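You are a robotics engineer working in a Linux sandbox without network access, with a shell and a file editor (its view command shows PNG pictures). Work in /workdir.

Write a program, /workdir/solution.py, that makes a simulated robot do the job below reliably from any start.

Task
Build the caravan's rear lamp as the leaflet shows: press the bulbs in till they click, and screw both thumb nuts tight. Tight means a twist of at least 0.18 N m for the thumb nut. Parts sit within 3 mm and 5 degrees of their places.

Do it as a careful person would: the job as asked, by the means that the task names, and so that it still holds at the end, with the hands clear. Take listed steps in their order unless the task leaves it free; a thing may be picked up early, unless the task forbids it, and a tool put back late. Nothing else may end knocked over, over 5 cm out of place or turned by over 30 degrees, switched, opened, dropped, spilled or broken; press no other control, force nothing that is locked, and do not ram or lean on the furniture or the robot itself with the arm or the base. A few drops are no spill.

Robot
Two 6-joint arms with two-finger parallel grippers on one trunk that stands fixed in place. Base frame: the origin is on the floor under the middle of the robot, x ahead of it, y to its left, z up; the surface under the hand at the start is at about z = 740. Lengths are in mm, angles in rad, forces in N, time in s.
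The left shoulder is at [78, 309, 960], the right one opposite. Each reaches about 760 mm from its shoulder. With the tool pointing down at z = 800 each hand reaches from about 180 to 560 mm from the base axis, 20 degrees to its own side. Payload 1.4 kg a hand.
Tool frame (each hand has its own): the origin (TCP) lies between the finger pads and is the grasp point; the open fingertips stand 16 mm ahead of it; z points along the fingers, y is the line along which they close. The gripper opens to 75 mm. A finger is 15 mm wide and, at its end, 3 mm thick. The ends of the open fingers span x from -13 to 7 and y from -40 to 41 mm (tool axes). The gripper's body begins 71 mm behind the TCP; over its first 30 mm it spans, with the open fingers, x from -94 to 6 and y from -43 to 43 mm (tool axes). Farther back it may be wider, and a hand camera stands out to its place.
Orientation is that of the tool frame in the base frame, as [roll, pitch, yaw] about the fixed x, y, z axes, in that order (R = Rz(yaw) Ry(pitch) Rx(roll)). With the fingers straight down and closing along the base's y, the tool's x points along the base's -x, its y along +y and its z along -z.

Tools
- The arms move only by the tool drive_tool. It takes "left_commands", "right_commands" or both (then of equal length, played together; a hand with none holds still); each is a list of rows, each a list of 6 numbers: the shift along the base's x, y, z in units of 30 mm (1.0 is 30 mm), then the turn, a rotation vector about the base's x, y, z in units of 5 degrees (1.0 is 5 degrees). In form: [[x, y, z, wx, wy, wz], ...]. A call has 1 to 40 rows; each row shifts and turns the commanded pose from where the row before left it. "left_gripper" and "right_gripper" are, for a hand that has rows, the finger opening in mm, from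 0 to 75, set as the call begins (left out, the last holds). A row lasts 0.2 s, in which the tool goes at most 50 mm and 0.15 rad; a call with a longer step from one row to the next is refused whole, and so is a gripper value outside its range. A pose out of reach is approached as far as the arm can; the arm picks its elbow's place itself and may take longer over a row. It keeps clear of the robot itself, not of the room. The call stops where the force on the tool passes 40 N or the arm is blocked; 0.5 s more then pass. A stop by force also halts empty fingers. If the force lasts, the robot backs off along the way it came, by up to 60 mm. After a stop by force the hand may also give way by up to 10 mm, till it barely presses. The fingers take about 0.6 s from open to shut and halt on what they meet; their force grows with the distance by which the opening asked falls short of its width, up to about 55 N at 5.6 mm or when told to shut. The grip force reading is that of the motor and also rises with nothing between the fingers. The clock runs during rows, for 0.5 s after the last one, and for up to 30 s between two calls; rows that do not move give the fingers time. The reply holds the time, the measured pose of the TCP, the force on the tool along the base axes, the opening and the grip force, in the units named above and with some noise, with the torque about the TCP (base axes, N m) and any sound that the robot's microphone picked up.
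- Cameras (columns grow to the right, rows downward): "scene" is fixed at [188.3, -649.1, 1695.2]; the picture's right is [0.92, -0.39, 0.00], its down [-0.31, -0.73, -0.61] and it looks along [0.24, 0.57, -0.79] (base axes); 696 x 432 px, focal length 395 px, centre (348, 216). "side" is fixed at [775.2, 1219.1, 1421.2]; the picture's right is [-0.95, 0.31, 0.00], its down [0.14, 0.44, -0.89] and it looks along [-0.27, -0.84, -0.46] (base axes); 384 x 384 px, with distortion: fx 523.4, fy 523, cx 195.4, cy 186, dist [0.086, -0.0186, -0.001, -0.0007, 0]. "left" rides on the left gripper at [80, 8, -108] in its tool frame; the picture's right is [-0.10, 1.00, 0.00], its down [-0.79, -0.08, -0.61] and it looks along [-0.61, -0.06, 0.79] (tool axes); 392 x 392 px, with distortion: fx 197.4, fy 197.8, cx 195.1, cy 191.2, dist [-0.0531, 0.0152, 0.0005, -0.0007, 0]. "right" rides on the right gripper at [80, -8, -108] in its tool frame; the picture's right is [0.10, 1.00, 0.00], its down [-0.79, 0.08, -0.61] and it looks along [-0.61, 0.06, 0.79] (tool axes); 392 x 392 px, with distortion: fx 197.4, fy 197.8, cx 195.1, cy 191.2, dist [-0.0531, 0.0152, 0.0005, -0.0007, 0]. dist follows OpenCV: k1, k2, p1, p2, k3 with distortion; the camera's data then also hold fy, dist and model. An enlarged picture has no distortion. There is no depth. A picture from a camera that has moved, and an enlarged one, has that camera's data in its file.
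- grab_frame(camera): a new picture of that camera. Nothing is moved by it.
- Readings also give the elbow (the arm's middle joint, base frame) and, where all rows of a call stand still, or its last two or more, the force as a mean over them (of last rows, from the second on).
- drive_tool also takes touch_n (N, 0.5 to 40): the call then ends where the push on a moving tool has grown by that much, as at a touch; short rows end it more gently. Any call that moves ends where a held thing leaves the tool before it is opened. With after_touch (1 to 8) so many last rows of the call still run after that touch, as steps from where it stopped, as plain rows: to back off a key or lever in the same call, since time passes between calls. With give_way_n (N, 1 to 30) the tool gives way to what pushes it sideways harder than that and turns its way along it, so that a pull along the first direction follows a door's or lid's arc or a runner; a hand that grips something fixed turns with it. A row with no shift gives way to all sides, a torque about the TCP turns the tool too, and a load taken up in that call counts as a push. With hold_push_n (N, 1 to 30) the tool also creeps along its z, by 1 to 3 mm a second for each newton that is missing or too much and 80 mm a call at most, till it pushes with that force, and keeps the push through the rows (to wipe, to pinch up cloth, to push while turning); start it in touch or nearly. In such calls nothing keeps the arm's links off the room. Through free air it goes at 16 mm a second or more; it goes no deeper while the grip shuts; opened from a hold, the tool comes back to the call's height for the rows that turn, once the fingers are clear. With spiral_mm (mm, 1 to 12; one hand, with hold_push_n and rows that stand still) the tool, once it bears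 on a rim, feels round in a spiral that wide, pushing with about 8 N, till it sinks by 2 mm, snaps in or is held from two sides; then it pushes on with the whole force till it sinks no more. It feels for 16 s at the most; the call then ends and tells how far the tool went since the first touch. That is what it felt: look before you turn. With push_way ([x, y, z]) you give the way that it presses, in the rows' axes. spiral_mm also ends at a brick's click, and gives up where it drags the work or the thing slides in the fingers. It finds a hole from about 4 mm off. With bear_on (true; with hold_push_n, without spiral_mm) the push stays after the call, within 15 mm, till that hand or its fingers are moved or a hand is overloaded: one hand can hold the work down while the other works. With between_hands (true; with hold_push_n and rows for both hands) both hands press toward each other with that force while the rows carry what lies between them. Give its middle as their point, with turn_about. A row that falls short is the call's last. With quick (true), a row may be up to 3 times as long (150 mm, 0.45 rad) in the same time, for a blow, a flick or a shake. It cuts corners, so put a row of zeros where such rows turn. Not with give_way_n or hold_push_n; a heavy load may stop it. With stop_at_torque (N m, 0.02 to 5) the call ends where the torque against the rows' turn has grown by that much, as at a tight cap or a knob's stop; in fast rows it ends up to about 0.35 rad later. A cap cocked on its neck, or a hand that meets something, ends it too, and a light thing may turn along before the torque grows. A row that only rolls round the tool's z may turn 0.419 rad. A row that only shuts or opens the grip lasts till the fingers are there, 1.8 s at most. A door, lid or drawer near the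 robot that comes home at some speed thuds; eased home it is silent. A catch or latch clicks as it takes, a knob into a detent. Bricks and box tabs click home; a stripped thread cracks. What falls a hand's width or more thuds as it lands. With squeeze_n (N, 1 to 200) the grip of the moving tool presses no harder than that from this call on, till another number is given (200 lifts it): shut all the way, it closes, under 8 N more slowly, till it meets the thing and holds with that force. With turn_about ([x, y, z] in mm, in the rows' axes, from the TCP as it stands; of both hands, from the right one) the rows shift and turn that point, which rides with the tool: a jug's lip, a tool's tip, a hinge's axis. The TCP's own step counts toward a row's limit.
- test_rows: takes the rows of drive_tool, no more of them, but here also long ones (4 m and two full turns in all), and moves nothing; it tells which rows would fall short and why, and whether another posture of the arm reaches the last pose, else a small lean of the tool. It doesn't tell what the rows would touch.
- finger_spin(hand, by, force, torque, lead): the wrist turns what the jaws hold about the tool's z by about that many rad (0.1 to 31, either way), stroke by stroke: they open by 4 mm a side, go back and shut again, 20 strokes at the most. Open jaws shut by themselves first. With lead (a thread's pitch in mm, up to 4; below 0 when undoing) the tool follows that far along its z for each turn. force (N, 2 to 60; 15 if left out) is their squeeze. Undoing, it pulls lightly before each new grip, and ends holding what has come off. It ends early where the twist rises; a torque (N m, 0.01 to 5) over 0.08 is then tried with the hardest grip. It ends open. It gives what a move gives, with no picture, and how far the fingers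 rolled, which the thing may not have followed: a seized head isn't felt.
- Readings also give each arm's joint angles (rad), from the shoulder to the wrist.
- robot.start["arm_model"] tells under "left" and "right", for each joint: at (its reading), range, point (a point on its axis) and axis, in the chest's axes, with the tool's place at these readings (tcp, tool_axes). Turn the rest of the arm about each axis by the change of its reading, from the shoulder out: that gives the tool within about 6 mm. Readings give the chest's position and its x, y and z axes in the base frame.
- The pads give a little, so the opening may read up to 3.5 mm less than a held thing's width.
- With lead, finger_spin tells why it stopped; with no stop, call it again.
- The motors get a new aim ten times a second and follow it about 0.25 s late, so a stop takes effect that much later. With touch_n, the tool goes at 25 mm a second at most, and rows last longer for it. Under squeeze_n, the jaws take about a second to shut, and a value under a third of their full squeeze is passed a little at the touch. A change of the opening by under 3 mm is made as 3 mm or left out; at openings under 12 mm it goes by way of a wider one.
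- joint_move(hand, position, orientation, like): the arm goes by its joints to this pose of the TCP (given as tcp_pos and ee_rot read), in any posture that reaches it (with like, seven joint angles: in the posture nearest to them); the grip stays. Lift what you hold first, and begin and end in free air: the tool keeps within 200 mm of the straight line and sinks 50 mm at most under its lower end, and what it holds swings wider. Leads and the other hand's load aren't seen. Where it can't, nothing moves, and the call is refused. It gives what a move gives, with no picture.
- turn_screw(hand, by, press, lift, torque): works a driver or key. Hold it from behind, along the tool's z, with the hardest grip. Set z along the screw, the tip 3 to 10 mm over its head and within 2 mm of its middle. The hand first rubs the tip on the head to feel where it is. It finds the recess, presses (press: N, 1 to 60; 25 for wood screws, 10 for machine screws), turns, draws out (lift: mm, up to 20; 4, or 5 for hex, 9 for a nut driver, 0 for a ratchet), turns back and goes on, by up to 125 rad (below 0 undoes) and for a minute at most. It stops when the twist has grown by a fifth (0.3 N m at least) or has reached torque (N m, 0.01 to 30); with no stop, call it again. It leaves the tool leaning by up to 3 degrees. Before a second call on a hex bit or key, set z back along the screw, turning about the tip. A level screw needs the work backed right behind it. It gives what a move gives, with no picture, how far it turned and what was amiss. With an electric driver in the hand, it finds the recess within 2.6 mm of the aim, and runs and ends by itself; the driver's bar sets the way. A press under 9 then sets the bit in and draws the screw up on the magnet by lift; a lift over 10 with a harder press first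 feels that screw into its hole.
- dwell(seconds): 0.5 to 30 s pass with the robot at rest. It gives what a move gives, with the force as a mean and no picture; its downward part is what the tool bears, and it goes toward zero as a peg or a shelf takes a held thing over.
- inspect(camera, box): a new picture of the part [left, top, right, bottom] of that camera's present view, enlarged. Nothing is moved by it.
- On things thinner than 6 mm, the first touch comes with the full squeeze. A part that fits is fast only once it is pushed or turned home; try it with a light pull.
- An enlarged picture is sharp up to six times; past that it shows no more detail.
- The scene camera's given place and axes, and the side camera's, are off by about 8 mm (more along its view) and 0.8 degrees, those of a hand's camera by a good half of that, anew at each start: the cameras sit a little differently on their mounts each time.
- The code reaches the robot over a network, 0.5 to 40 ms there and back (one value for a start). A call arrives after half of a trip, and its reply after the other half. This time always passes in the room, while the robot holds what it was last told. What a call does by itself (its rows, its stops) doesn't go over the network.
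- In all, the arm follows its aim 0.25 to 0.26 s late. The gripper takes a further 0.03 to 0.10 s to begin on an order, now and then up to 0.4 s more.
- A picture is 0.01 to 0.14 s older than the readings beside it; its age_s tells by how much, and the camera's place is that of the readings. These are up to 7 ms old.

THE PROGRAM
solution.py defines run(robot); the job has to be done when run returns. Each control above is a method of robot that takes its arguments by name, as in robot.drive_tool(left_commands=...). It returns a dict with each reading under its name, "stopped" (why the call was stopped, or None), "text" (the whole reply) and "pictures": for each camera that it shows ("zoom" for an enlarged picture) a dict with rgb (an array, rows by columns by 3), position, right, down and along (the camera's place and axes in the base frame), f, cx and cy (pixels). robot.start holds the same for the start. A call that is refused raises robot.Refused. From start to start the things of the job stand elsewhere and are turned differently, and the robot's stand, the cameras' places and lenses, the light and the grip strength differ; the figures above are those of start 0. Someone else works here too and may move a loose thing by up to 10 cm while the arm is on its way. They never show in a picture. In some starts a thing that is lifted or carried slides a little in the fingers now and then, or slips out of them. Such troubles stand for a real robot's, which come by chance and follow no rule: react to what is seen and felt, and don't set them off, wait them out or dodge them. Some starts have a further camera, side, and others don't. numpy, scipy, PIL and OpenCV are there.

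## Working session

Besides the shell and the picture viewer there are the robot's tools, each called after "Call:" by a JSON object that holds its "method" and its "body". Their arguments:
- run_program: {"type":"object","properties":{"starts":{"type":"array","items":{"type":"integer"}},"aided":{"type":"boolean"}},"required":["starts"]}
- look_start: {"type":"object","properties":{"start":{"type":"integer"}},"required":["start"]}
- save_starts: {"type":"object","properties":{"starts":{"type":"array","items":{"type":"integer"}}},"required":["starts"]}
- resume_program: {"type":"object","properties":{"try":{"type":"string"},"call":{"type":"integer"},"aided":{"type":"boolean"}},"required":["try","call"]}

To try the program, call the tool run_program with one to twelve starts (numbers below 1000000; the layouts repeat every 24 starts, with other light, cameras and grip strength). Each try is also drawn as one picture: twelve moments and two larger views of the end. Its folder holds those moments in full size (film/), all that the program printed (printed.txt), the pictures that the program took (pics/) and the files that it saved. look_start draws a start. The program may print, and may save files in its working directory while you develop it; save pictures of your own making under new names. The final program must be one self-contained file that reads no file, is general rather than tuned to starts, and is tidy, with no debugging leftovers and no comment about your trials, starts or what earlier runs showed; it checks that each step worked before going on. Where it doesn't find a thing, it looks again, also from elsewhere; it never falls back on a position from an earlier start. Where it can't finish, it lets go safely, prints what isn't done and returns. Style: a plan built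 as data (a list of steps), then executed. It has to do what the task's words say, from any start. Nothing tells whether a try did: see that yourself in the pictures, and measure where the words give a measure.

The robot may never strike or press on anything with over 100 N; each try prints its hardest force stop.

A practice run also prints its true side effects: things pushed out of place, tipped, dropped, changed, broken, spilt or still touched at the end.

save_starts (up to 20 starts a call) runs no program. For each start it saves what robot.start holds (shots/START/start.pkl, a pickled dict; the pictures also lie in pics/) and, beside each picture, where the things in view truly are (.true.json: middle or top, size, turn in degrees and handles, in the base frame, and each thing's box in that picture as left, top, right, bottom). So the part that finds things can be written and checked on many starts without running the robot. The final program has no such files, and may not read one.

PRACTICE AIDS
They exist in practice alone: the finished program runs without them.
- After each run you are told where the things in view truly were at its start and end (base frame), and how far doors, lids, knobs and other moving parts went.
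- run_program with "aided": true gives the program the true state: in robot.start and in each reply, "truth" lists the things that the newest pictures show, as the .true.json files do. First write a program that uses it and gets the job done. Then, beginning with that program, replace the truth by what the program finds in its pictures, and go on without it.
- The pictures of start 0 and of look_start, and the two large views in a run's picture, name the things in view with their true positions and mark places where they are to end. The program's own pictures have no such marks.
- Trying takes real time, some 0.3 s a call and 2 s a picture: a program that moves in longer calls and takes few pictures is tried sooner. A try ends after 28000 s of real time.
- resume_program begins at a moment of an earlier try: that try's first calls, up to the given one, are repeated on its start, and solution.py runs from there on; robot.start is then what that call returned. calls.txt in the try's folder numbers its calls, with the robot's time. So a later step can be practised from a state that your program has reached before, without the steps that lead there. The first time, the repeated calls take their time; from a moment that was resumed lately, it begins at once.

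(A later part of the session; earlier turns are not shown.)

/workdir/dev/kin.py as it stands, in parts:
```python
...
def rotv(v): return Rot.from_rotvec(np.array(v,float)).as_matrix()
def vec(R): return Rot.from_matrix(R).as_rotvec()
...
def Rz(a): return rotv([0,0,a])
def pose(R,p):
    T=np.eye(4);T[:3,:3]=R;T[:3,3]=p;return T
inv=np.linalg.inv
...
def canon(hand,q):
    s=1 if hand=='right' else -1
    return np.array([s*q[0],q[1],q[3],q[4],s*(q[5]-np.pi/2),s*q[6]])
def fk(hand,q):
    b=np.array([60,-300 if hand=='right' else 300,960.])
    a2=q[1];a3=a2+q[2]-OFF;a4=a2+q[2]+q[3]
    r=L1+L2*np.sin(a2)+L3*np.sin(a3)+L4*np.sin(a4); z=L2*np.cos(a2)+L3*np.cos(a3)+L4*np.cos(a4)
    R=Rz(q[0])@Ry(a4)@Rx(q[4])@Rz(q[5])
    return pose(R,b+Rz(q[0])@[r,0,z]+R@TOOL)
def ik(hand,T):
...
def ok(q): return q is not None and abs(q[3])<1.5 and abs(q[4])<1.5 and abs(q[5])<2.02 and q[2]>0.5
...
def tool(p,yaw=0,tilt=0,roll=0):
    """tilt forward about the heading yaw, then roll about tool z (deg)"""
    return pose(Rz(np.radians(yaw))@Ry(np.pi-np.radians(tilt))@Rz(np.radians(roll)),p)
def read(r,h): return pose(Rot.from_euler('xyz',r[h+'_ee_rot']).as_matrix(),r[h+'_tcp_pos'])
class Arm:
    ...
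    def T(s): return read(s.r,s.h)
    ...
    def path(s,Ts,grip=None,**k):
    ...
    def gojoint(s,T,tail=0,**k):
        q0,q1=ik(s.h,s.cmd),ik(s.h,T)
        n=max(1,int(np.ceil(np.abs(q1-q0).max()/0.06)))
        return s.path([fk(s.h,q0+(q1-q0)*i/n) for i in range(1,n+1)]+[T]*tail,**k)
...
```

View /tmp/a.png

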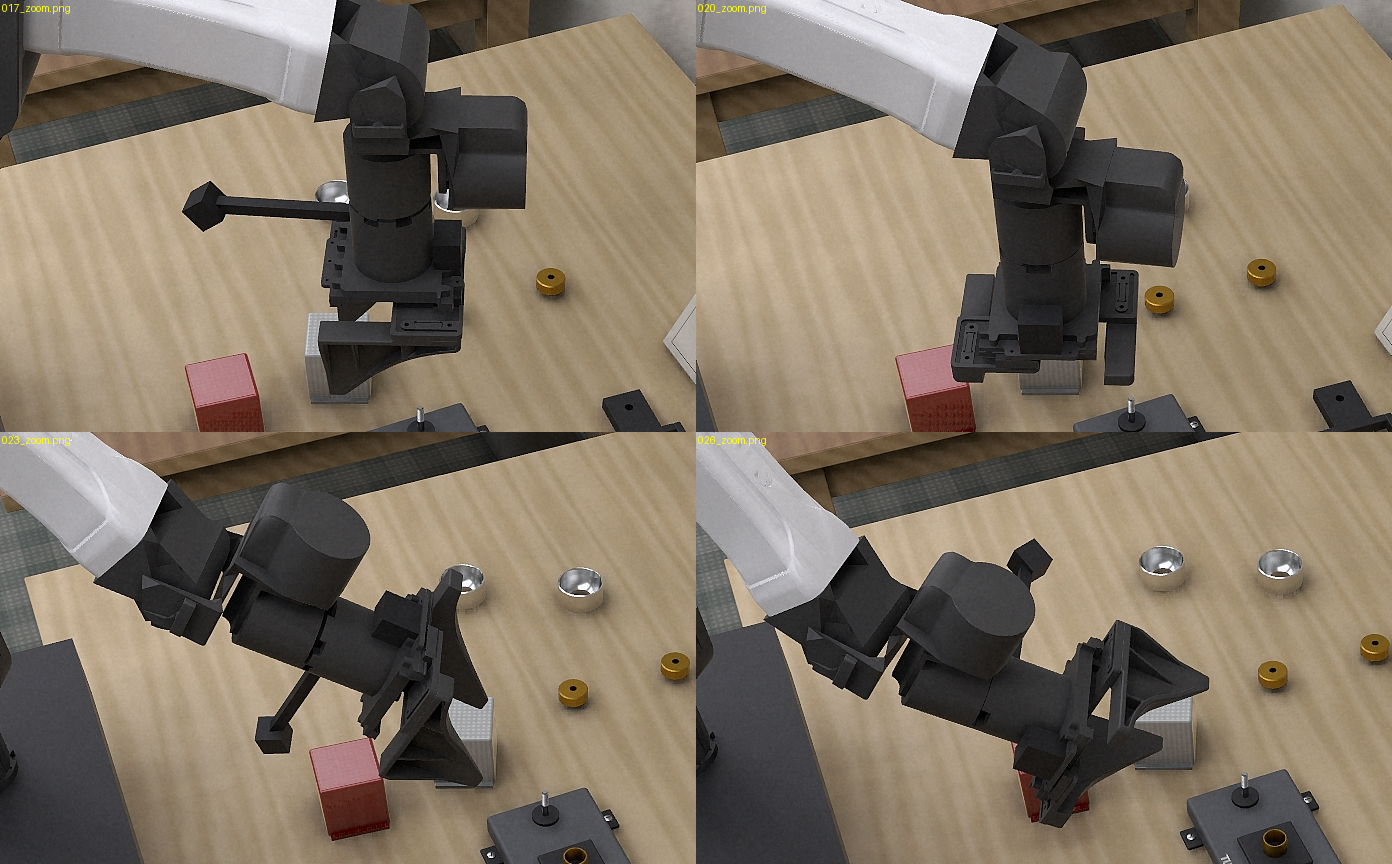

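View /tmp/b.png

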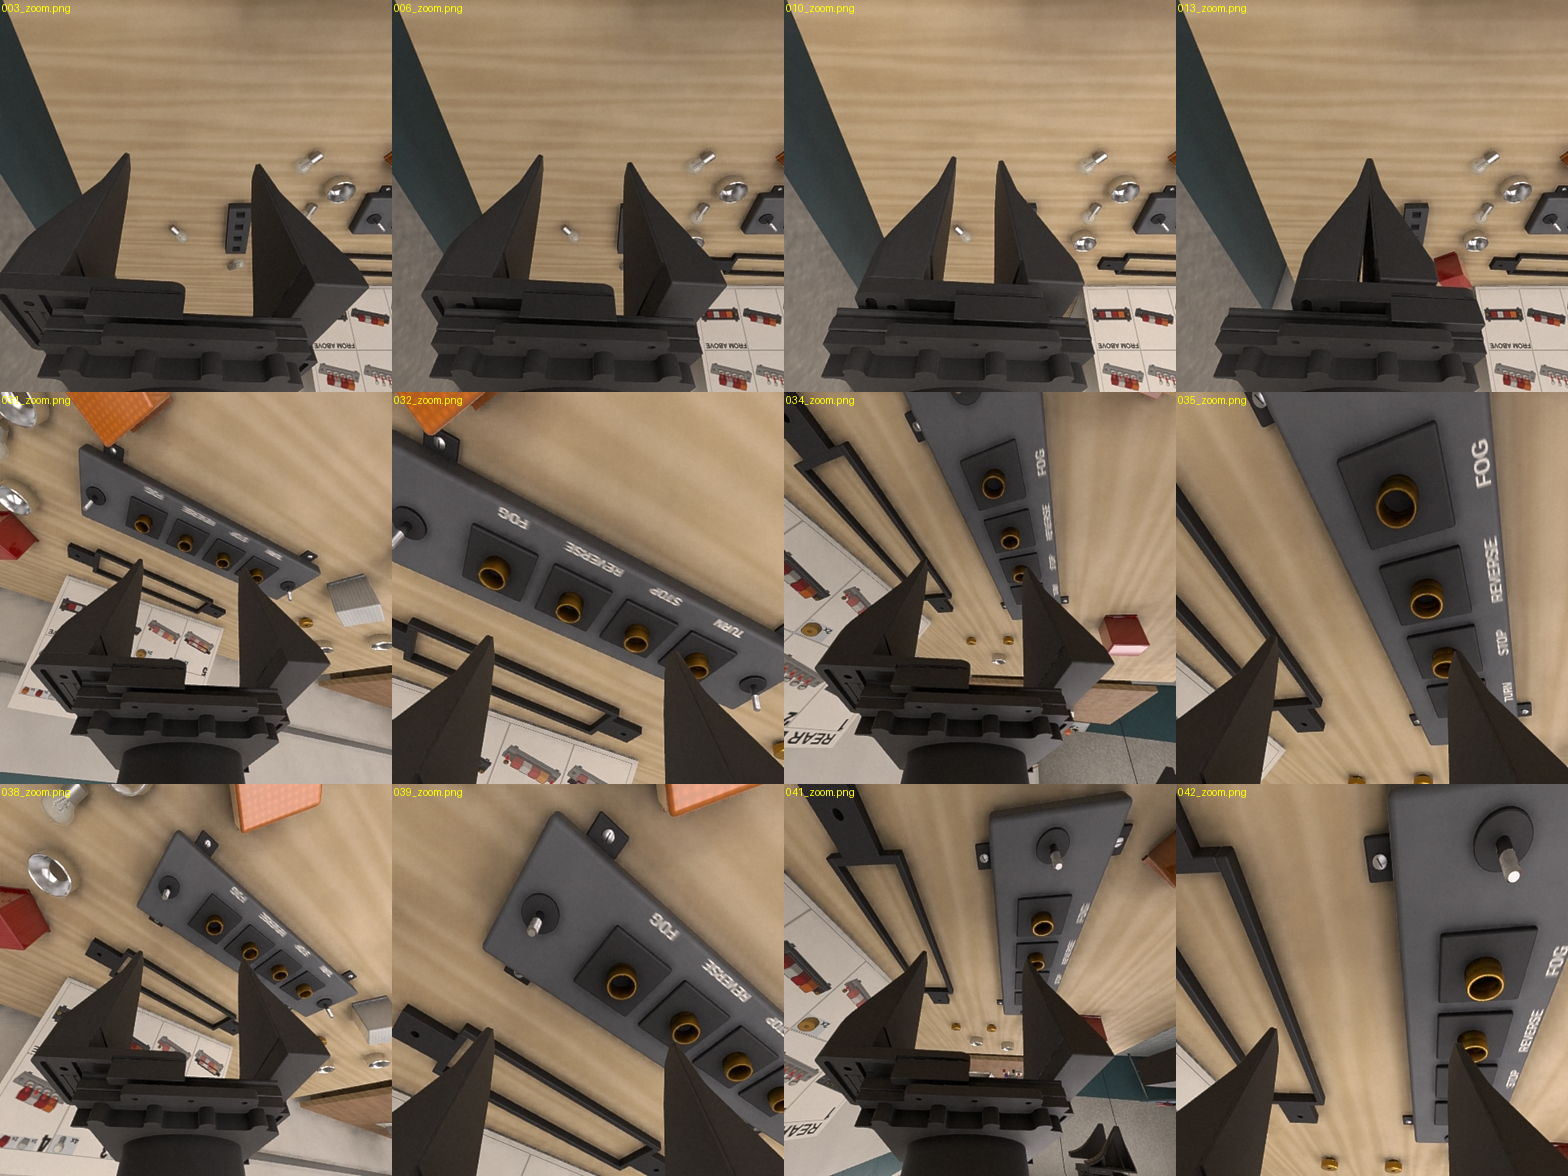

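```bash
cd /workdir; cat > /tmp/g.py <<'E'
import sys; sys.path.insert(0,'/workdir/dev')
from kin import *
import json
from scipy.optimize import least_squares
np.set_printoptions(precision=1,suppress=True,linewidth=160)
def cam(f):
    j=json.load(open(f)); return j
def ray(j,u,v): return np.array([(u-j['cx'])/j['f'],(v-j['cy'])/j['f'],1])
P='runs/003_start0/pics/%03d_zoom.json'
j=cam(P%1); R0=np.array([j['right'],j['down'],j['along']]).T; p0=np.array(j['position'])
def lenscorner(c,yaw,sx,sy): return np.array([*c,798])+Rz(np.radians(yaw))@[28*sx,28*sy,0]
obs=[(ray(cam(P%13),187,235),[581,305,756]),(ray(cam(P%13),533,143),[687,302,756]),(ray(cam(P%11),495,159),[569,-275,762]),
 (ray(cam(P%12),493,106),[459,268,798]),(ray(cam(P%12),218,216),[347,253,798]),(ray(cam(P%7),68,305),[373,-143,798])]
def res(x):
    R=rotv(x[:3]/1000)@R0;p=p0+x[3:]
    o=[]
    for r,X in obs:
        c=R.T@(np.array(X)-p);o+=list((c[:2]/c[2]-r[:2])*c[2])
    return np.r_[o,x[:3]/30,x[3:]/16]
s=least_squares(res,np.zeros(6));print(s.x,s.fun)
R=rotv(s.x[:3]/1000)@R0;p=p0+s.x[3:]
def bp(k,u,v,z):
    d=R@ray(cam(P%k),u,v);return p+d*(z-p[2])/d[2]
def height(k,top,bot,z):
    b=bp(k,*bot,z);d=R@ray(cam(P%k),*top);t=(b[:2]-p[:2])@d[:2]/(d[:2]@d[:2]);return (p+d*t)[2]
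print('base corner h',height(7,(303,362),(305,390),740),height(7,(521,284),(519,309),740))
zb=760
for n,k,u,v,z in [('c1',7,297,364,zb),('c2',7,526,284,zb),('c3',8,141,154,zb),('c4',8,435,63,zb),('washA',8,315,143,zb+3),('washB',7,392,276,zb+3),
   ('pad',8,291,269,zb+3),('pad',8,450,219,zb+3),('pad',8,516,339,zb+3),('pad',8,356,390,zb+3),('pad4',7,234,113,zb+3),('pad4',7,348,72,zb+3),('pad4',7,400,168,zb+3),('pad4',7,287,209,zb+3),
   ('sock',8,403,267,zb+16),('sockL',8,367,269,zb+16),('sockR',8,439,264,zb+16),('sock4',7,319,118,zb+16),
   ('fh',9,240,118,752),('fh',10,420,283,752),('f',9,171,94,752),('f',9,267,70,752),('f',9,178,208,752),('f',9,372,156,752),('fin',9,208,218,752),('fin',9,361,176,752),
   ('rin',11,439,192,742),('rin',11,530,192,742),('nh',13,175,235,756),('nh',13,200,235,756)]:
    print(n,bp(k,u,v,z))
print('stud',height(8,(312,79),(315,143),763),height(8,(313,119),(315,143),763),'sock',height(8,(403,267),(403,304),763))
E
python3 /tmp/g.py
```

```text
[11.9  4.3  1.9 16.2  9.5 -1.4] [ 0.3  0.8  0.7  0.1 -0.6 -0.6 -0.8 -0.7 -0.5 -0.3  1.   0.5  0.4  0.1  0.1  1.   0.6 -0.1]
base corner h 761.1179413551083 758.2625350492281
c1 [ 448.2 -177.7  760. ]
c2 [ 542.1 -180.6  760. ]
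c3 [447.5 180.7 760. ]
c4 [541.7 180.4 760. ]
washA [495.4 161.9 763. ]
washB [ 496.1 -159.1  763. ]
pad [470.8 119.1 763. ]
pad [520.4 118.6 763. ]
pad [519.9  69.4 763. ]
pad [471.   70.1 763. ]
pad4 [471.3 -67.8 763. ]
pad4 [521.  -67.6 763. ]
pad4 [ 520.1 -116.7  763. ]
pad4 [ 472.  -116.4  763. ]
sock [496.6  96.6 776. ]
sockL [486.9  99.9 776. ]
sockR [506.4  93.6 776. ]
sock4 [496.9 -90.9 776. ]
fh [678.8 122.4 752. ]
fh [ 658.1 -196.3  752. ]
f [662.3 141.7 752. ]
f [697.6 138.8 752. ]
f [641.3  93.9 752. ]
f [711.6  89.1 752. ]
fin [648.4  85.9 752. ]
fin [703.9  82.6 752. ]
rin [ 560.  -270.4  742. ]
rin [ 580.4 -279.1  742. ]
nh [578.1 307.6 756. ]
nh [584.5 304.8 756. ]
stud 790.4453868095185 773.4194395674917 sock 779.1786598422052
```

```bash
cd /workdir; cat > dev/edge0.py <<'E'
import numpy as np, cv2
from kin import *
from scipy.spatial import ConvexHull
class View:
    def __init__(s,p):
        s.rgb=np.asarray(p['rgb']); s.f,s.cx,s.cy=p['f'],p['cx'],p['cy']
        R=np.array([p['right'],p['down'],p['along']],float).T
        u,_,vt=np.linalg.svd(R); s.T=pose(u@vt,p['position']); s.cues={}
        s.h,s.w=s.rgb.shape[:2]
    def px(s,X): return X[...,:2]/X[...,2:]*s.f+[s.cx,s.cy]
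    def cue(s,k):
        if k not in s.cues:
            a=cv2.GaussianBlur(s.rgb.astype(np.float32),(0,0),0.7);r,g,b=a[...,0],a[...,1],a[...,2]
            s.cues[k]={'dark':-(r+g+b)/3,'light':(r+g+b)/3,'brass':r-b,'grey':b-r,'cold':(b-r)-0.5*g}[k]
        return s.cues[k]
def tf(T,X): return X@T[:3,:3].T+T[:3,3]
class Solid:
    def __init__(s,pts,cue=None,rnd=0,w=1,solid=True,tag=''):
        s.pts=np.array(pts,float);s.cue,s.rnd,s.w,s.tag=cue,rnd,w,tag
        s.eq=None
        if solid:
            s.eq=np.unique(np.round(ConvexHull(s.pts).equations,6),axis=0); s.eq[:,3]-=rnd
def box(x,y,z,c=(0,0),**k):
    r=k.get('rnd',0)
    return Solid([[c[0]+i*(x/2-r),c[1]+j*(y/2-r),h] for i in(-1,1) for j in(-1,1) for h in (z[0]+min(r,0),z[1]-r)],**k)
def cyl(d,z,c=(0,0),n=48,**k):
    a=np.arange(n)*2*np.pi/n
    return Solid([[c[0]+d/2*np.cos(t),c[1]+d/2*np.sin(t),h] for t in a for h in z],solid=len(z)>1,**k)
def outline(S,T,v,step):
    """samples of a convex solid's outline: points (object frame), outward picture normals"""
    C=tf(T,S.pts)
    near=C[:,2]<15
    if near.all(): return None
    if near.any():
        a,b=C[near][:,None],C[~near][None]
        C=np.vstack([C[~near],(a+(b-a)*(15-a[...,2:])/(b-a)[...,2:]).reshape(-1,3)])
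    P=v.px(C); idx=cv2.convexHull(P.astype(np.float32),returnPoints=False,clockwise=False)[:,0]
    a,b=idx,np.roll(idx,-1); L=np.linalg.norm(P[b]-P[a],axis=1); cum=np.r_[0,np.cumsum(L)]
    t=np.arange(step/2,cum[-1],step); k=np.searchsorted(cum,t)-1; u=(t-cum[k])/L[k]
    za,zb=C[a[k],2],C[b[k],2]; w=(u/zb)/((1-u)/za+u/zb)
    X=C[a[k]]+(C[b[k]]-C[a[k]])*w[:,None]; d=(P[b]-P[a])[k]/L[k,None]; n=np.c_[d[:,1],-d[:,0]]
    N=np.c_[n,-(n*X[:,:2]).sum(1)/X[:,2]]; N/=np.linalg.norm(N,axis=1)[:,None]
    X=X+S.rnd*N
    p=v.px(X); ok=(p[:,0]>2)&(p[:,0]<v.w-3)&(p[:,1]>2)&(p[:,1]<v.h-3)
    return X[ok],n[ok]
def hidden(X,S,T,margin=0.6):
    n=S.eq[:,:3]@T[:3,:3].T; d=S.eq[:,3]-n@T[:3,3]
    den=X@n.T
    with np.errstate(all='ignore'): t=-d/den
    t0=np.where(den<0,t,0).max(1); t1=np.where(den>0,t,9).min(1)
    return (t0<t1)&(t0<1-margin/np.linalg.norm(X,axis=1))&(t1>0)
def samples(model,T,v,step=5,others=()):
    out=[]
    for i,S in enumerate(model):
        if S.cue is None: continue
        o=outline(S,T,v,step)
        if o is None or not len(o[0]): continue
        X,n=o;ok=np.ones(len(X),bool)
        for B,TB in [(B,T) for B in model if B is not S]+list(others):
            if B.eq is not None: ok&=~hidden(X,B,TB,1.5)
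        if ok.any(): out.append((i,X[ok],n[ok]))
    return out
def search(v,cue,p,n,reach):
    s=np.arange(-reach-1,reach+1.01,0.5);t=np.c_[-n[:,1],n[:,0]]
    img=v.cue(cue);prof=0
    for k in(-1.5,0,1.5):
        q=(p[:,None]+n[:,None]*s[None,:,None]+k*t[:,None]).astype(np.float32)
        prof=prof+cv2.remap(img,q[...,0]-.5,q[...,1]-.5,cv2.INTER_LINEAR,borderMode=cv2.BORDER_REPLICATE)/3
    g=prof[:,:-2]-prof[:,2:];s=s[1:-1]
    pk=(g[:,1:-1]>=g[:,:-2])&(g[:,1:-1]>g[:,2:])
    sc=np.where(pk,np.sqrt(np.maximum(g[:,1:-1],0))*np.exp(-.5*(s[1:-1]/reach)**2),0)
    j=sc.argmax(1)+1;i=np.arange(len(p));a,b,c=g[i,j-1],g[i,j],g[i,j+1]
    off=s[j]+0.25*(a-c)/np.minimum(a-2*b+c,-1e-6)
    return off,np.where(sc.max(1)>0,b,0)
def draw(v,model,T,others=(),sc=2):
    im=cv2.resize(v.rgb,None,fx=sc,fy=sc,interpolation=cv2.INTER_CUBIC)
    for i,X,n in samples(model,T,v,3,others):
        for p in v.px(X): im[int(p[1]*sc),int(p[0]*sc)]=(0,255,0)
    return im
def twist(x): return pose(rotv(x[:3]),x[3:6])
def measure(views,model,T,reach,others=()):
    o=[]
    for v in views:
        for i,X,n in samples(model,T,v,5,others):
            off,g=search(v,model[i].cue,v.px(X),n,reach)
            Z=X[:,2:];N=v.f*np.c_[n,-(n*X[:,:2]).sum(1)/Z[:,0]]/Z
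            o.append(np.c_[np.cross(X,N),N,off,np.clip((g-1)/3,0,1)*model[i].w,np.full(len(X),i)])
    return np.vstack(o)
def fit(views,model,T,reaches=(12,12,8,8,5,4,3,2,2),others=()):
    for reach in reaches:
        m=measure(views,model,T,reach,others);J,r,w0=m[:,:6],m[:,6],m[:,7];x=np.zeros(6)
        for it in range(6):
            e=r-J@x;w=w0/(1+(e/(reach*(0.6 if it<2 else .2)))**2)**2
            H=(J*w[:,None]).T@J+np.diag([1e3]*3+[.02]*3);x=np.linalg.solve(H,(J*w[:,None]).T@r)
        T=twist(x)@T
    return T,m,e,(w0*(abs(e)<.7)).sum()/len(e)
E
cat > /tmp/f.py <<'E'
import sys; sys.path.insert(0,'/workdir/dev')
from edge0 import *
from PIL import Image
np.set_printoptions(precision=2,suppress=True,linewidth=160)
def base(P):
    m=[box(P['bw'],P['bl'],(0,P['bh']),rnd=P['br'],cue='cold',w=.5,tag='body')]
    for i in range(4):
        c=(0,(1.5-i)*62)
        m+=[box(P['pad'],P['pad'],(P['bh'],P['ph']),c,cue='dark',tag='pad'),cyl(P['sd'],(P['ph'],P['sh']),c,cue='brass',tag='sock')]
    for s in(-1,1):
        m+=[cyl(P['wd'],(P['bh'],P['wh']),(0,s*P['sy']),cue='dark',tag='wash'),cyl(P['td'],(P['t0'],P['t1']),(0,s*P['sy']),cue=None,tag='stud')]
        m+=[box(16,18,(0,4),(k*55,s*150)) for k in(-1,1)]
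    return m
P=dict(bw=95,bl=360,bh=20,br=3,pad=49.5,ph=23,sd=20,sh=38,wd=22,wh=23,sy=160,td=6,t0=33,t1=50)
def fingers(op):
    o=[]
    for s in(-1,1):
        o.append(Solid([[x,s*(op/2+y),z] for x,y,z in[(-14,-1,17),(8,-1,17),(8,5,17),(-14,5,17),(10,-1,-70),(10,36,-70),(-90,36,-70),(-90,-1,-70),(10,30,-45)]]))
    o.append(Solid([[x,y,z] for x in(-94,9) for y in(-70,70) for z in(-60,-110)]))
    return o
if __name__=='__main__':
  log=pickle.load(open('runs/005_start0/log.pkl','rb'))
  pics=[l for l in log if 'pic' in l][12:]
  TB=pose(np.eye(3),[495.5,1,740]);M=base(P);ims=[];out=[]
  for k in range(0,len(pics),2):
    vs=[View(pics[k]['pic']),View(pics[k+1]['pic'])];Tt=read(pics[k]['r'],'right');Tc=vs[0].T
    oth=[(S,inv(Tc)@Tt) for S in fingers(75)]
    T0=inv(Tc)@TB;best=None
    for dx,dy in [(0,0),(1,0),(-1,0),(0,1),(0,-1),(1,1),(-1,-1),(1,-1),(-1,1)]:
        T,m,e,sc=fit(vs[:1],M,twist([dx*.05,dy*.05,0,0,0,0])@T0,others=oth)
        if best is None or sc>best[1]:best=T,sc
        if sc>.55:break
    T,m,e,sc=fit(vs,M,best[0],(4,3,2,2),oth)
    Tcam=TB@inv(T);Ttrue=Tcam@inv(Tc)@Tt
    print(k//2,round(sc,2),np.degrees(vec(Ttrue[:3,:3]@Tt[:3,:3].T)),Ttrue[:3,3]-Tt[:3,3],'tool',np.degrees(vec(Tt[:3,:3].T@Ttrue[:3,:3])),(inv(Tt)@Ttrue)[:3,3])
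    out.append(dict(T=T,Tt=Tt,Tc=Tc,vs=vs,oth=oth,q=canon('right',pics[k]['r']['right_joint angles']),sc=sc,r=pics[k]['r'],cmd=pics[k]['cmd']))
    ims.append(draw(vs[1],M,T,oth))
  pickle.dump(out,open('/tmp/fit.pkl','wb'))
  Image.fromarray(np.vstack([np.hstack(ims[0:2]),np.hstack(ims[2:4])])).save('/tmp/a.png')
E
time python3 /tmp/f.py
```

```text
0 0.57 [ 1.18 -1.87 -6.87] [-4.64  1.69 -5.25] tool [ 1.57 -1.26  6.93] [4.47 4.25 3.71]
1 0.74 [ 0.1   0.04 -6.79] [-8.24  0.15 -2.83] tool [1.63 0.64 6.56] [3.06 8.06 1.26]
2 0.61 [-0.14 -0.13 -6.77] [-4.32  3.82 -3.15] tool [0.92 0.32 6.7 ] [1.41 5.81 2.72]
3 0.58 [-0.24  1.83 -6.53] [-7.73 -0.3  -3.93] tool [0.51 0.88 6.71] [2.32 7.87 2.81]
4 0.64 [-0.09  0.71 -7.02] [-3.13  1.89 -2.6 ] tool [1.14 0.24 6.96] [2.   3.21 2.42]
5 0.57 [ 1.3  -1.47 -6.65] [-0.55  1.88 -4.05] tool [ 0.69 -1.63  6.7 ] [1.47 1.89 3.8 ]
6 0.61 [ 0.05 -0.25 -6.79] [-8.11  0.53 -3.1 ] tool [1.66 0.43 6.57] [2.83 8.01 1.87]
7 0.68 [ 0.22  1.47 -6.53] [-8.16 -0.17 -3.69] tool [0.91 0.76 6.59] [2.79 8.27 2.02]
8 0.55 [ 0.09 -0.09 -6.89] [ 0.03  2.05 -2.61] tool [ 0.78 -0.57  6.83] [0.05 1.84 2.76]
9 0.66 [-0.2  -1.11 -6.65] [-7.33  1.47 -5.93] tool [ 1.51 -0.28  6.57] [2.58 7.21 5.69]
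10 0.56 [ 0.02 -0.07 -6.94] [-0.41  2.13 -3.65] tool [ 0.95 -0.42  6.87] [0.47 1.98 3.73]
11 0.6 [ 0.59  1.46 -6.55] [-5.44  2.91 -1.9 ] tool [1.22 0.2  6.62] [3.3  5.4  1.26]
12 0.6 [ 0.64  0.69 -6.65] [-4.04  4.28 -1.5 ] tool [0.96 0.05 6.65] [2.15 5.55 1.2 ]
13 0.58 [ 0.22 -0.62 -7.03] [ 2.28  2.45 -3.24] tool [ 0.8  -0.81  6.97] [-1.32  2.66  3.59]
14 0.56 [ 1.69 -1.83 -6.27] [-4.16  3.89 -5.38] tool [ 1.17 -1.74  6.42] [3.49 5.78 3.98]
15 0.75 [ 0.55 -1.74 -6.93] [ 6.59  0.52 -2.95] tool [-0.37 -1.26  7.05] [-2.69  5.32  4.1 ]
16 0.59 [ 1.04 -1.47 -6.54] [ 2.69  3.47 -3.01] tool [ 0.26 -0.88  6.72] [0.43 4.28 3.13]
17 0.61 [ 1.27  0.82 -6.75] [-5.26  4.05 -4.79] tool [0.55 0.37 6.88] [2.14 7.   3.66]
18 0.59 [ 0.98 -0.55 -6.89] [ 0.61  2.42 -3.28] tool [ 0.88 -0.62  6.9 ] [0.21 2.38 3.35]
19 0.64 [-0.61 -0.65 -6.71] [-6.65  1.19 -4.45] tool [1.12 0.27 6.67] [1.46 6.59 4.46]
20 0.67 [-0.34 -0.67 -7.05] [-7.26 -2.09 -3.75] tool [1.68 0.41 6.87] [4.58 6.46 2.9 ]
21 0.67 [-0.69 -0.55 -7.03] [-5.38 -0.95 -3.23] tool [1.26 0.49 6.96] [3.25 4.57 2.97]
22 0.5 [-0.24  0.97 -6.74] [-6.92  1.96 -3.21] tool [1.06 0.11 6.73] [2.76 6.65 3.2 ]
23 0.65 [-0.48 -0.27 -7.07] [-6.38 -0.25 -2.78] tool [1.61 0.54 6.88] [3.84 5.45 1.98]
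24 0.58 [-0.51  0.18 -6.73] [-7.71 -0.55 -4.96] tool [1.26 0.65 6.6 ] [2.56 7.65 4.4 ]
25 0.63 [-0.51 -0.83 -6.77] [-2.5   1.4  -3.86] tool [ 1.24 -0.67  6.69] [1.91 2.26 3.8 ]
26 0.54 [ 0.03 -2.63 -7.12] [-1.9   5.16 -4.95] tool [ 0.77 -1.99  7.28] [3.19 5.28 4.08]
27 0.55 [ 1.01  1.32 -6.46] [-5.49  3.64 -3.38] tool [ 0.97 -0.07  6.6 ] [3.22 6.05 2.78]
28 0.6 [-0.29  0.3  -7.14] [-7.32 -3.47 -2.57] tool [0.89 0.86 7.04] [3.86 7.45 1.36]
29 0.59 [-0.01  1.24 -6.62] [-5.32  3.78 -3.53] tool [0.87 0.25 6.68] [1.84 6.13 3.75]
real	0m9.564s
user	0m8.547s
sys	0m0.745s
```

View /tmp/a.png

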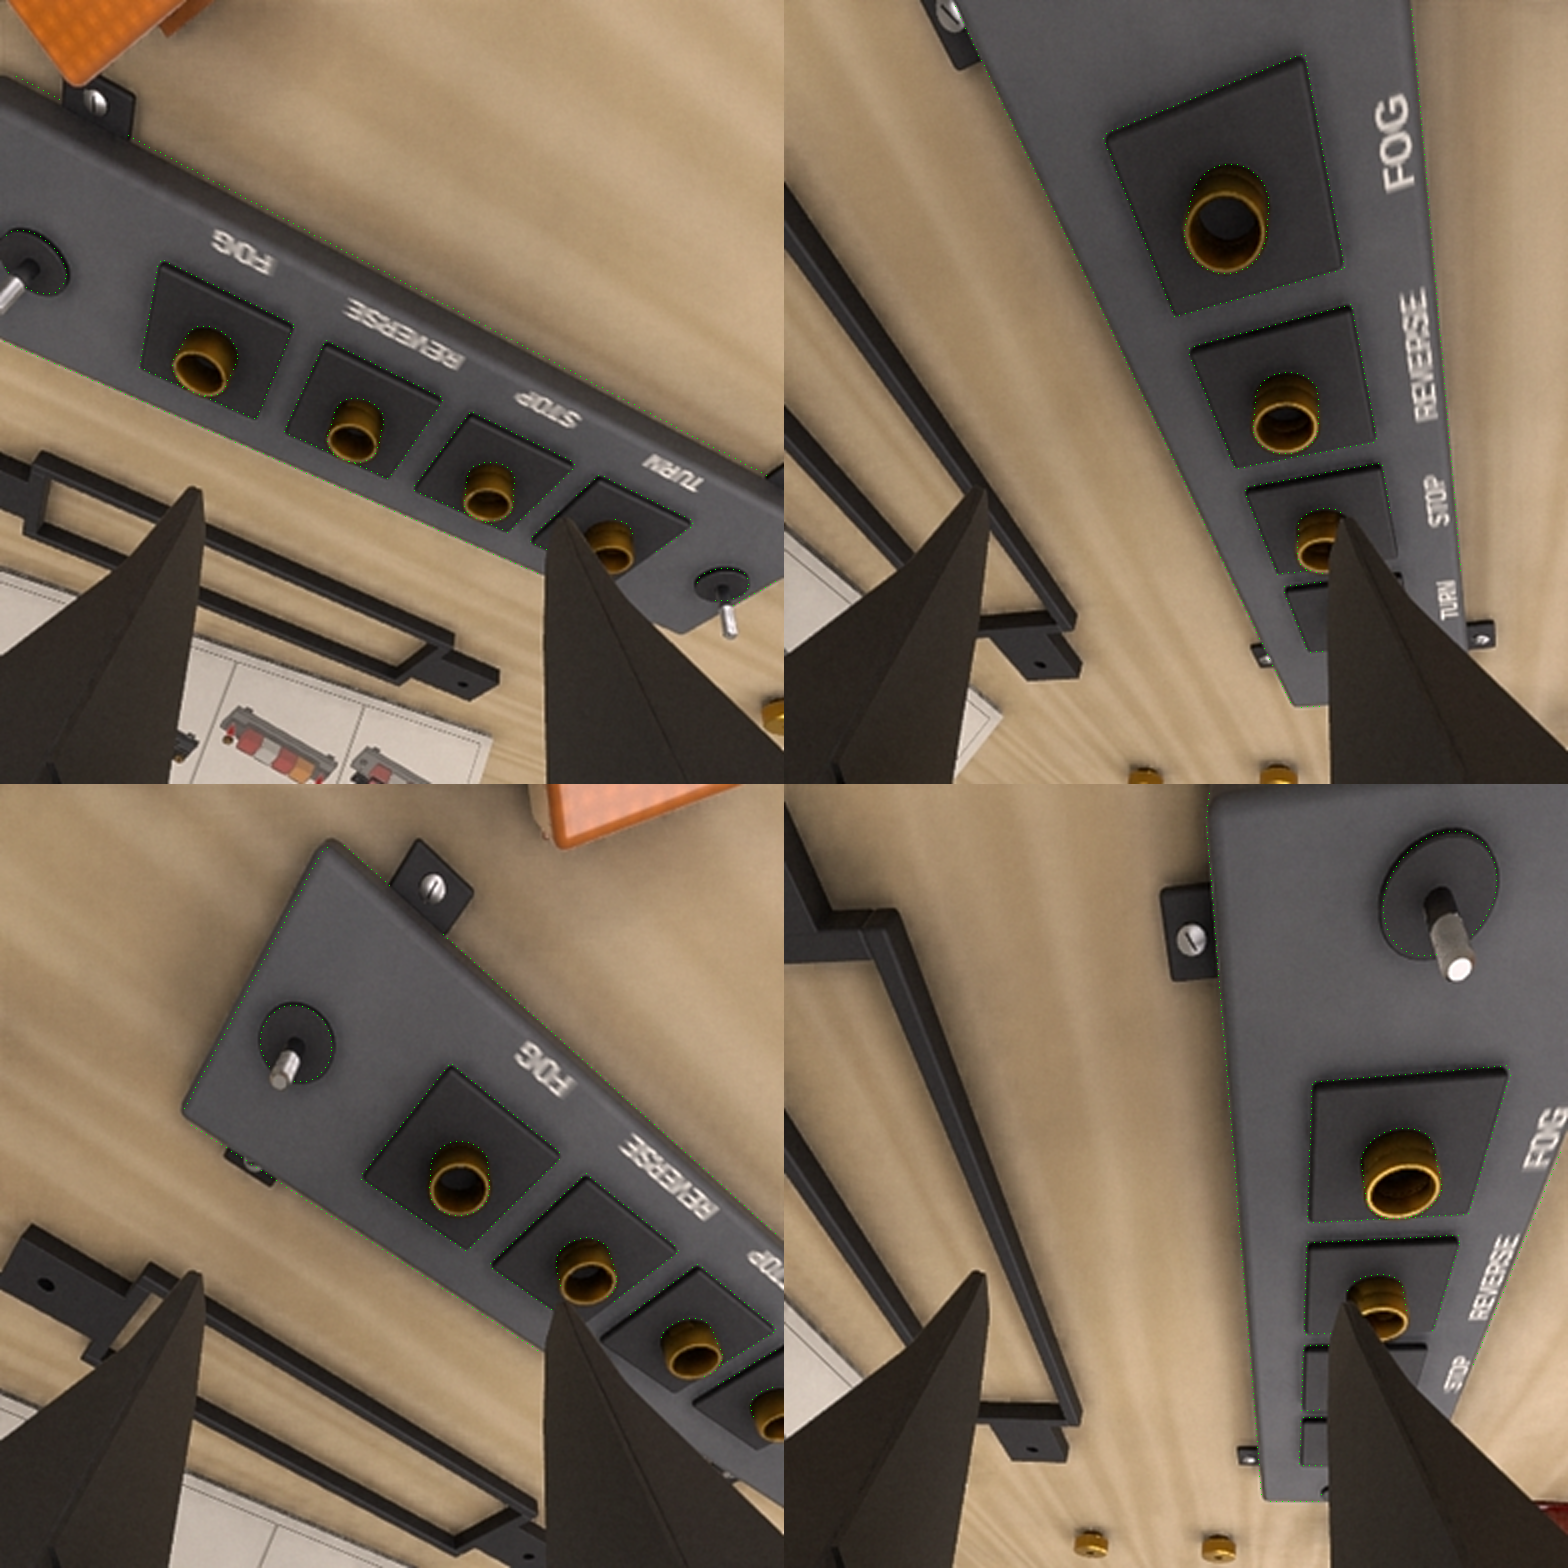

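```bash
cd /workdir; cat > dev/ba.py <<'E'
from edge0 import *
def sdist(S,T,v,X,n):
    """outward shift (px) of the solid's outline along n at samples X"""
    C=tf(T,S.pts)
    N=np.c_[n,-(n*X[:,:2]).sum(1)/X[:,2]]; k=np.linalg.norm(N,axis=1); N=N/k[:,None]
    return ((N@C.T).max(1)+S.rnd)*k*v.f/X[:,2]
def ba(frames,build,P,free,iters=5,reach=(3,2,2,2,2,2,2,2),bias=True):
    """frames: dict(T,vs,oth); returns refined P"""
    P=dict(P)
    for it in range(iters):
        M=build(P);Ms=[build({**P,k:P[k]+.05}) for k in free]
        cues=sorted({S.cue for S in M if S.cue});nb=len(cues)+2
        H=np.diag([.05]*len(free)+[1 if bias else 1e9]*nb);g=np.zeros(len(H));es=[];tags=[]
        for F in frames:
            F['T']=fit(F['vs'],M,F['T'],(reach[it],2),F['oth'])[0];rows=[]
            for vi,v in enumerate(F['vs']):
                for i,X,n in samples(M,F['T'],v,4,F['oth']):
                    off,gr=search(v,M[i].cue,v.px(X),n,reach[it])
                    Z=X[:,2:];N=v.f*np.c_[n,-(n*X[:,:2]).sum(1)/Z[:,0]]/Z
                    d0=sdist(M[i],F['T'],v,X,n)
                    D=np.array([(sdist(m[i],F['T'],v,X,n)-d0)/.05 for m in Ms]).T
                    B=np.zeros((len(X),nb));B[:,cues.index(M[i].cue)]=1;B[:,-2:]=n
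                    rows.append(np.c_[np.cross(X,N),N,D,B,off,np.clip((gr-1)/3,0,1)*M[i].w]);tags+=[M[i].tag]*len(X)
            m=np.vstack(rows);r=m[:,-2];w=m[:,-1]/(1+(r/(reach[it]*.35))**2)**2;J=m[:,:-2];es.append(np.c_[r,m[:,-1]])
            A=(J*w[:,None]).T@J;b=(J*w[:,None]).T@r;K=A[6:,:6]@inv(A[:6,:6]+1e-6*np.eye(6))
            H+=A[6:,6:]-K@A[:6,6:];g+=b[6:]-K@b[:6]
        x=np.linalg.solve(H,g)
        for k,d in zip(free,x):P[k]+=d
    e=np.vstack(es);tags=np.array(tags);sd=np.sqrt(np.diag(inv(H)))*.3
    print({k:'%.2f(%.2f)'%(P[k],s) for k,s in zip(free,sd)});print('bias',cues,x[len(free):].round(2))
    print({t:'%.2f/%.2f n%d'%(np.median(e[(tags==t)&(e[:,1]>0),0]),np.median(abs(e[(tags==t)&(e[:,1]>0),0])),(tags==t).sum()) for t in set(tags.tolist())})
    return P
E
cat > /tmp/f2.py <<'E'
import sys; sys.path.insert(0,'/workdir/dev')
from ba import *
np.set_printoptions(precision=2,suppress=True,linewidth=160)
def base(P):
    r=P['br']
    m=[Solid([[i*(P['bw']/2-r),j*(P['bl']/2-r),h] for i in(-1,1) for j in(-1,1) for h in(P['b0']+r,P['bh']-r)],rnd=r,cue='cold',w=.5,tag='body')]
    for i in range(4):
        c=(0,(1.5-i)*P['pitch'])
        m+=[box(P['pad'],P['pad'],(P['p0'],P['ph']),c,cue='dark',tag='pad'),cyl(P['sd'],(P['s0'],P['sh']),c,cue='brass',tag='sock'),cyl(P['si'],(P['sih'],),c,cue='grey',tag='bore')]
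    for s in(-1,1):
        m+=[cyl(P['wd'],(P['p0'],P['wh']),(0,s*P['sy']),cue='dark',tag='wash'),cyl(P['td'],(P['t0'],P['t1']),(0,s*P['sy']),cue='light',tag='stud')]
        m+=[box(P['lw'],P['ll'],(0,P['lh']),(k*P['lx'],s*P['ly']),cue='dark',tag='lug',w=.5) for k in(-1,1)]
    return m
P=dict(bw=95,bl=360,bh=20,b0=0,br=3,pad=49.5,p0=20,ph=23,sd=20,s0=23,sh=38,si=16.5,sih=38,wd=22,wh=23,sy=160,td=6,t0=33,t1=50,pitch=62,lw=16,ll=20,lh=3,lx=54,ly=150)
fr=pickle.load(open('/tmp/fit.pkl','rb'))
P=ba(fr,base,P,[k for k in P if k not in('sy','p0','lw')],6,reach=(6,4,3,2,2,2))
pickle.dump(fr,open('/tmp/fit2.pkl','wb'))
E
time python3 /tmp/f2.py
```

```text
{'bw': '95.51(0.04)', 'bl': '363.55(0.04)', 'bh': '18.70(0.07)', 'b0': '-0.86(0.07)', 'br': '3.48(0.12)', 'pad': '49.48(0.02)', 'ph': '22.84(0.03)', 'sd': '19.97(0.03)', 's0': '24.61(0.02)', 'sh': '38.02(0.02)', 'si': '17.83(0.15)', 'sih': '37.37(0.06)', 'wd': '24.05(0.02)', 'wh': '22.14(0.04)', 'td': '6.09(0.04)', 't0': '35.26(0.05)', 't1': '49.25(0.06)', 'pitch': '62.01(0.01)', 'll': '21.50(0.03)', 'lh': '1.87(0.05)', 'lx': '53.68(0.02)', 'ly': '149.96(0.02)'}
bias ['brass', 'cold', 'dark', 'grey', 'light'] [ 0.06  0.07  0.16 -1.29 -0.12 -0.03  0.07]
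{'body': '-0.02/0.08 n8633', 'bore': '-1.57/1.57 n2410', 'lug': '0.09/0.16 n1361', 'wash': '0.14/0.17 n1384', 'stud': '-0.25/0.30 n680', 'sock': '0.06/0.26 n3680', 'pad': '0.15/0.16 n8651'}
real	0m22.251s
user	0m32.227s
sys	0m0.645s
```

```bash
cd /workdir; cat > /tmp/f3.py <<'E'
import sys; sys.path.insert(0,'/workdir/dev')
from edge0 import *
from scipy.optimize import least_squares
np.set_printoptions(precision=2,suppress=True,linewidth=170)
fr=pickle.load(open('/tmp/fit2.pkl','rb'))
def grav(q):
    def U(q):
        a2=q[1];a3=a2+q[2]-OFF;a4=a2+q[2]+q[3]
        z3=L2*np.cos(a2);z4=z3+L3*np.cos(a3);T=fk('right',q);zt=(T@[-44,0,-110,1])[2]-960
        return 9.81e-3*(1.47*z3/2+.98*(z3+z4)/2+.47*(z4+30*np.cos(a4))+.4*(z4+L4*np.cos(a4))+.7*zt)
    return np.array([(U(q+np.eye(6)[i]*1e-4)-U(q))/1e-4 for i in range(6)])
for F in fr:
    F['q']=ik('right',F['Tt']);F['g']=grav(F['q']);F['M']=inv(F['Tt'])@F['Tc'];F['lag']=ik('right',F['cmd'])-F['q']
print(np.array([F['g'] for F in fr]).std(0),np.array([F['g'] for F in fr]).mean(0))
M0=fr[0]['M'];print(M0)
def run(use):
    names=['base','mount','off','comp','back','lag','gear']
    sig=dict(base=[1e-4,1e-4,.02,20,20,1e-2],mount=[.008]*3+[4]*3,off=[.02,.02,.02,.05,.05,.1],comp=[.01]*6,back=[.01]*6,lag=[.01]*6,gear=[.02]*6)
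    S=np.concatenate([np.array(sig[n])*(1 if n in use or n in names[:3] else 1e-6) for n in names])
    def res(y):
        x=(y*S).reshape(-1,6);TB=pose(np.eye(3),[495.5,1,740])@twist(x[0]);o=[]
        for F in fr:
            q=F['q']+x[2]-x[3]*F['g']-x[4]*np.tanh(F['g']/.1)+x[5]*np.tanh(F['lag']/.003)+x[6]*F['q']
            Tt=fk('right',q);Tm=TB@inv(F['T'])@inv(M0@twist(x[1]));D=inv(Tt)@Tm
            o.append(np.r_[np.degrees(vec(D[:3,:3]))*5,D[:3,3]])
        return np.r_[np.ravel(o),y]
    s=least_squares(res,np.zeros(len(S)));x=(s.x*S).reshape(-1,6);e=s.fun[:-len(S)].reshape(-1,6)/[5,5,5,1,1,1]
    print(use,'rms',e.std(0))
    for n,v in zip(names,x):
        if n in use or n in names[:3]:print('   ',n,np.r_[np.degrees(v[:3]),v[3:]] if n in names[:2] else np.degrees(v))
    return e
run([]);run(['comp']);run(['comp','back']);e=run(['comp','lag']);run(['comp','back','lag','gear'])
print(np.c_[e,[F['lag']*1000 for F in fr]][:14])
E
python3 /tmp/f3.py
```

```text
[0.   0.96 0.12 0.11 0.05 0.  ] [  0.   -11.35  -5.24  -0.23  -0.01  -0.  ]
[[   0.1    -0.79   -0.61   79.09]
 [   1.      0.08    0.06   -8.25]
 [   0.     -0.61    0.79 -107.41]
 [   0.      0.      0.      1.  ]]
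[] rms [0.14 0.11 0.13 0.77 1.02 0.52]
    base [ 0.    0.   -0.08  1.15  1.07 -0.  ]
    mount [ 0.17 -0.02 -0.03  2.05  0.12  0.14]
    off [ 0.07 -0.2   0.9  -0.9   1.18  7.  ]
['comp'] rms [0.14 0.11 0.13 0.77 0.95 0.44]
    base [ 0.    0.   -0.07  0.5   0.63  0.  ]
    mount [ 0.18 -0.02 -0.04  2.   -0.5   0.63]
    off [ 0.07 -0.94  0.37 -0.94  1.17  6.98]
    comp [ 0.    0.04  0.15  0.14 -0.09  0.  ]
['comp', 'back'] rms [0.14 0.11 0.13 0.77 0.95 0.44]
    base [ 0.    0.   -0.07  0.52  0.61  0.  ]
    mount [ 0.2  -0.02 -0.04  1.99 -0.48  0.59]
    off [ 0.06 -0.76  0.36 -1.    1.18  6.97]
    comp [-0.    0.04  0.14  0.09 -0.01  0.  ]
    back [-0.   -0.19  0.09  0.06 -0.04  0.  ]
['comp', 'lag'] rms [0.13 0.1  0.04 0.36 0.32 0.41]
    base [ 0.    0.   -0.06  1.32  1.02 -0.  ]
    mount [ 0.18 -0.02 -0.03  1.92  0.09 -0.43]
    off [ 0.06 -0.52  0.16 -0.91  1.19  6.98]
    comp [ 0.    0.04  0.12  0.08 -0.11 -0.  ]
    lag [-0.18 -0.04 -0.01 -0.01 -0.03 -0.03]
['comp', 'back', 'lag', 'gear'] rms [0.13 0.1  0.05 0.34 0.29 0.37]
    base [ 0.    0.   -0.09  1.33  0.64 -0.  ]
    mount [ 0.2  -0.02 -0.02  1.89  0.3  -0.88]
    off [ 0.09 -0.11  0.46 -0.84  1.19  6.97]
    comp [ 0.    0.01  0.12 -0.06 -0.    0.  ]
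    back [-0.   -0.03  0.11  0.03 -0.06 -0.  ]
    lag [-0.17 -0.04 -0.01 -0.01 -0.03 -0.02]
    gear [-0.14 -0.04 -0.24 -0.2  -0.04 -0.03]
[[  0.11   0.09  -0.01   0.6   -0.85   0.69   0.54  10.92  -9.13  -7.31   5.59   3.43]
 [  0.05   0.01  -0.1    0.28   0.     0.16  -2.6   13.6  -11.     2.72  -4.89  -8.49]
 [ -0.3    0.03  -0.04  -0.6    0.29  -0.08  -4.33 -12.04 -22.15  15.05   3.07   1.76]
 [  0.34   0.06  -0.07  -0.17   0.44  -1.05  -4.95  10.5   -3.71  -1.42 -11.59  -8.2 ]
 [ -0.03   0.15  -0.03  -0.03   0.41  -0.01   4.33 -21.11  14.49  -0.46   9.02   7.69]
 [ -0.05   0.25  -0.01  -0.24  -0.56  -0.23   2.06 -13.82  10.12 -10.89   4.92   8.84]
 [  0.08  -0.02  -0.01   0.44  -0.26   0.03  -5.68   6.46  -5.11   5.19  -6.92  -7.26]
 [  0.04  -0.14   0.02  -0.27   0.29   0.31  -4.55 -14.06   6.76  -2.17 -10.24 -10.08]
 [ -0.08  -0.04  -0.03   0.04   0.14  -0.17   3.    11.2   -8.81   5.92   3.47   5.8 ]
 [ -0.17   0.02   0.01  -0.25  -0.25   0.37  -2.7   11.4   -9.66   7.29  -0.75  -4.77]
 [  0.11   0.03  -0.01   0.26   0.25  -0.1    4.91 -12.44   2.46  -0.99  10.09   5.35]
 [  0.13   0.02   0.01   0.14  -0.54  -0.2   -7.19 -13.43   5.8   -3.99 -10.21  -8.  ]
 [ -0.14   0.05   0.03  -0.29   0.21  -0.39  -5.22  17.29 -23.47  11.56   9.17   4.19]
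 [  0.08  -0.1   -0.04   0.41  -0.27   0.53   6.11  10.24  -8.08   4.78   7.63   8.68]]
```

```bash
cd /workdir
cat > solution.py <<'E'
import sys; sys.path.insert(0,'/workdir/dev')
from kin import *
np.set_printoptions(precision=1,suppress=True,linewidth=160)
def run(robot):
    sys.stdout=open('out.txt','w')
    log=[]
    R=Arm(robot,'right',log)
    T=tool([495,-60,840],10,20,0);q0=ik('right',T)
    R.gojoint(T,tail=2)
    qq=lambda:ik('right',R.T)
    print('steps')
    seq=list(range(0,40,4))+list(range(40,-40,-4))+list(range(-40,1,4))
    for d in seq:
        R.path([fk('right',q0+np.array([.5,1,-1,1,1,1])*d/1000)]);print(d,1000*(qq()-q0),R.r['right_force'])
    rng=np.random.default_rng(0)
    for name,amp,n,hold in (('a',1.5,8,1),('b',2.5,8,1),('c',1.5,6,2),('d',2,12,1),('e',1.2,16,1)):
        E=[];P=[]
        for k in range(6):
            R.path([fk('right',q0+rng.normal(0,.02,6))])
            A=np.array([5,15,-15,12,8,8])/1000*amp
            R.path([fk('right',q0+A*(1-i/n)*(-1)**i) for i in range(n) for _ in range(hold)]+[T])
            E.append(1000*(qq()-q0));P.append(np.r_[R.T[:3,3]-T[:3,3],R.r['right_force']])
        print(name,np.mean(E,0),np.std(E,0),np.mean(P,0),np.std(P,0))
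    sys.stdout.flush()
E
```

```text
(no output)
```

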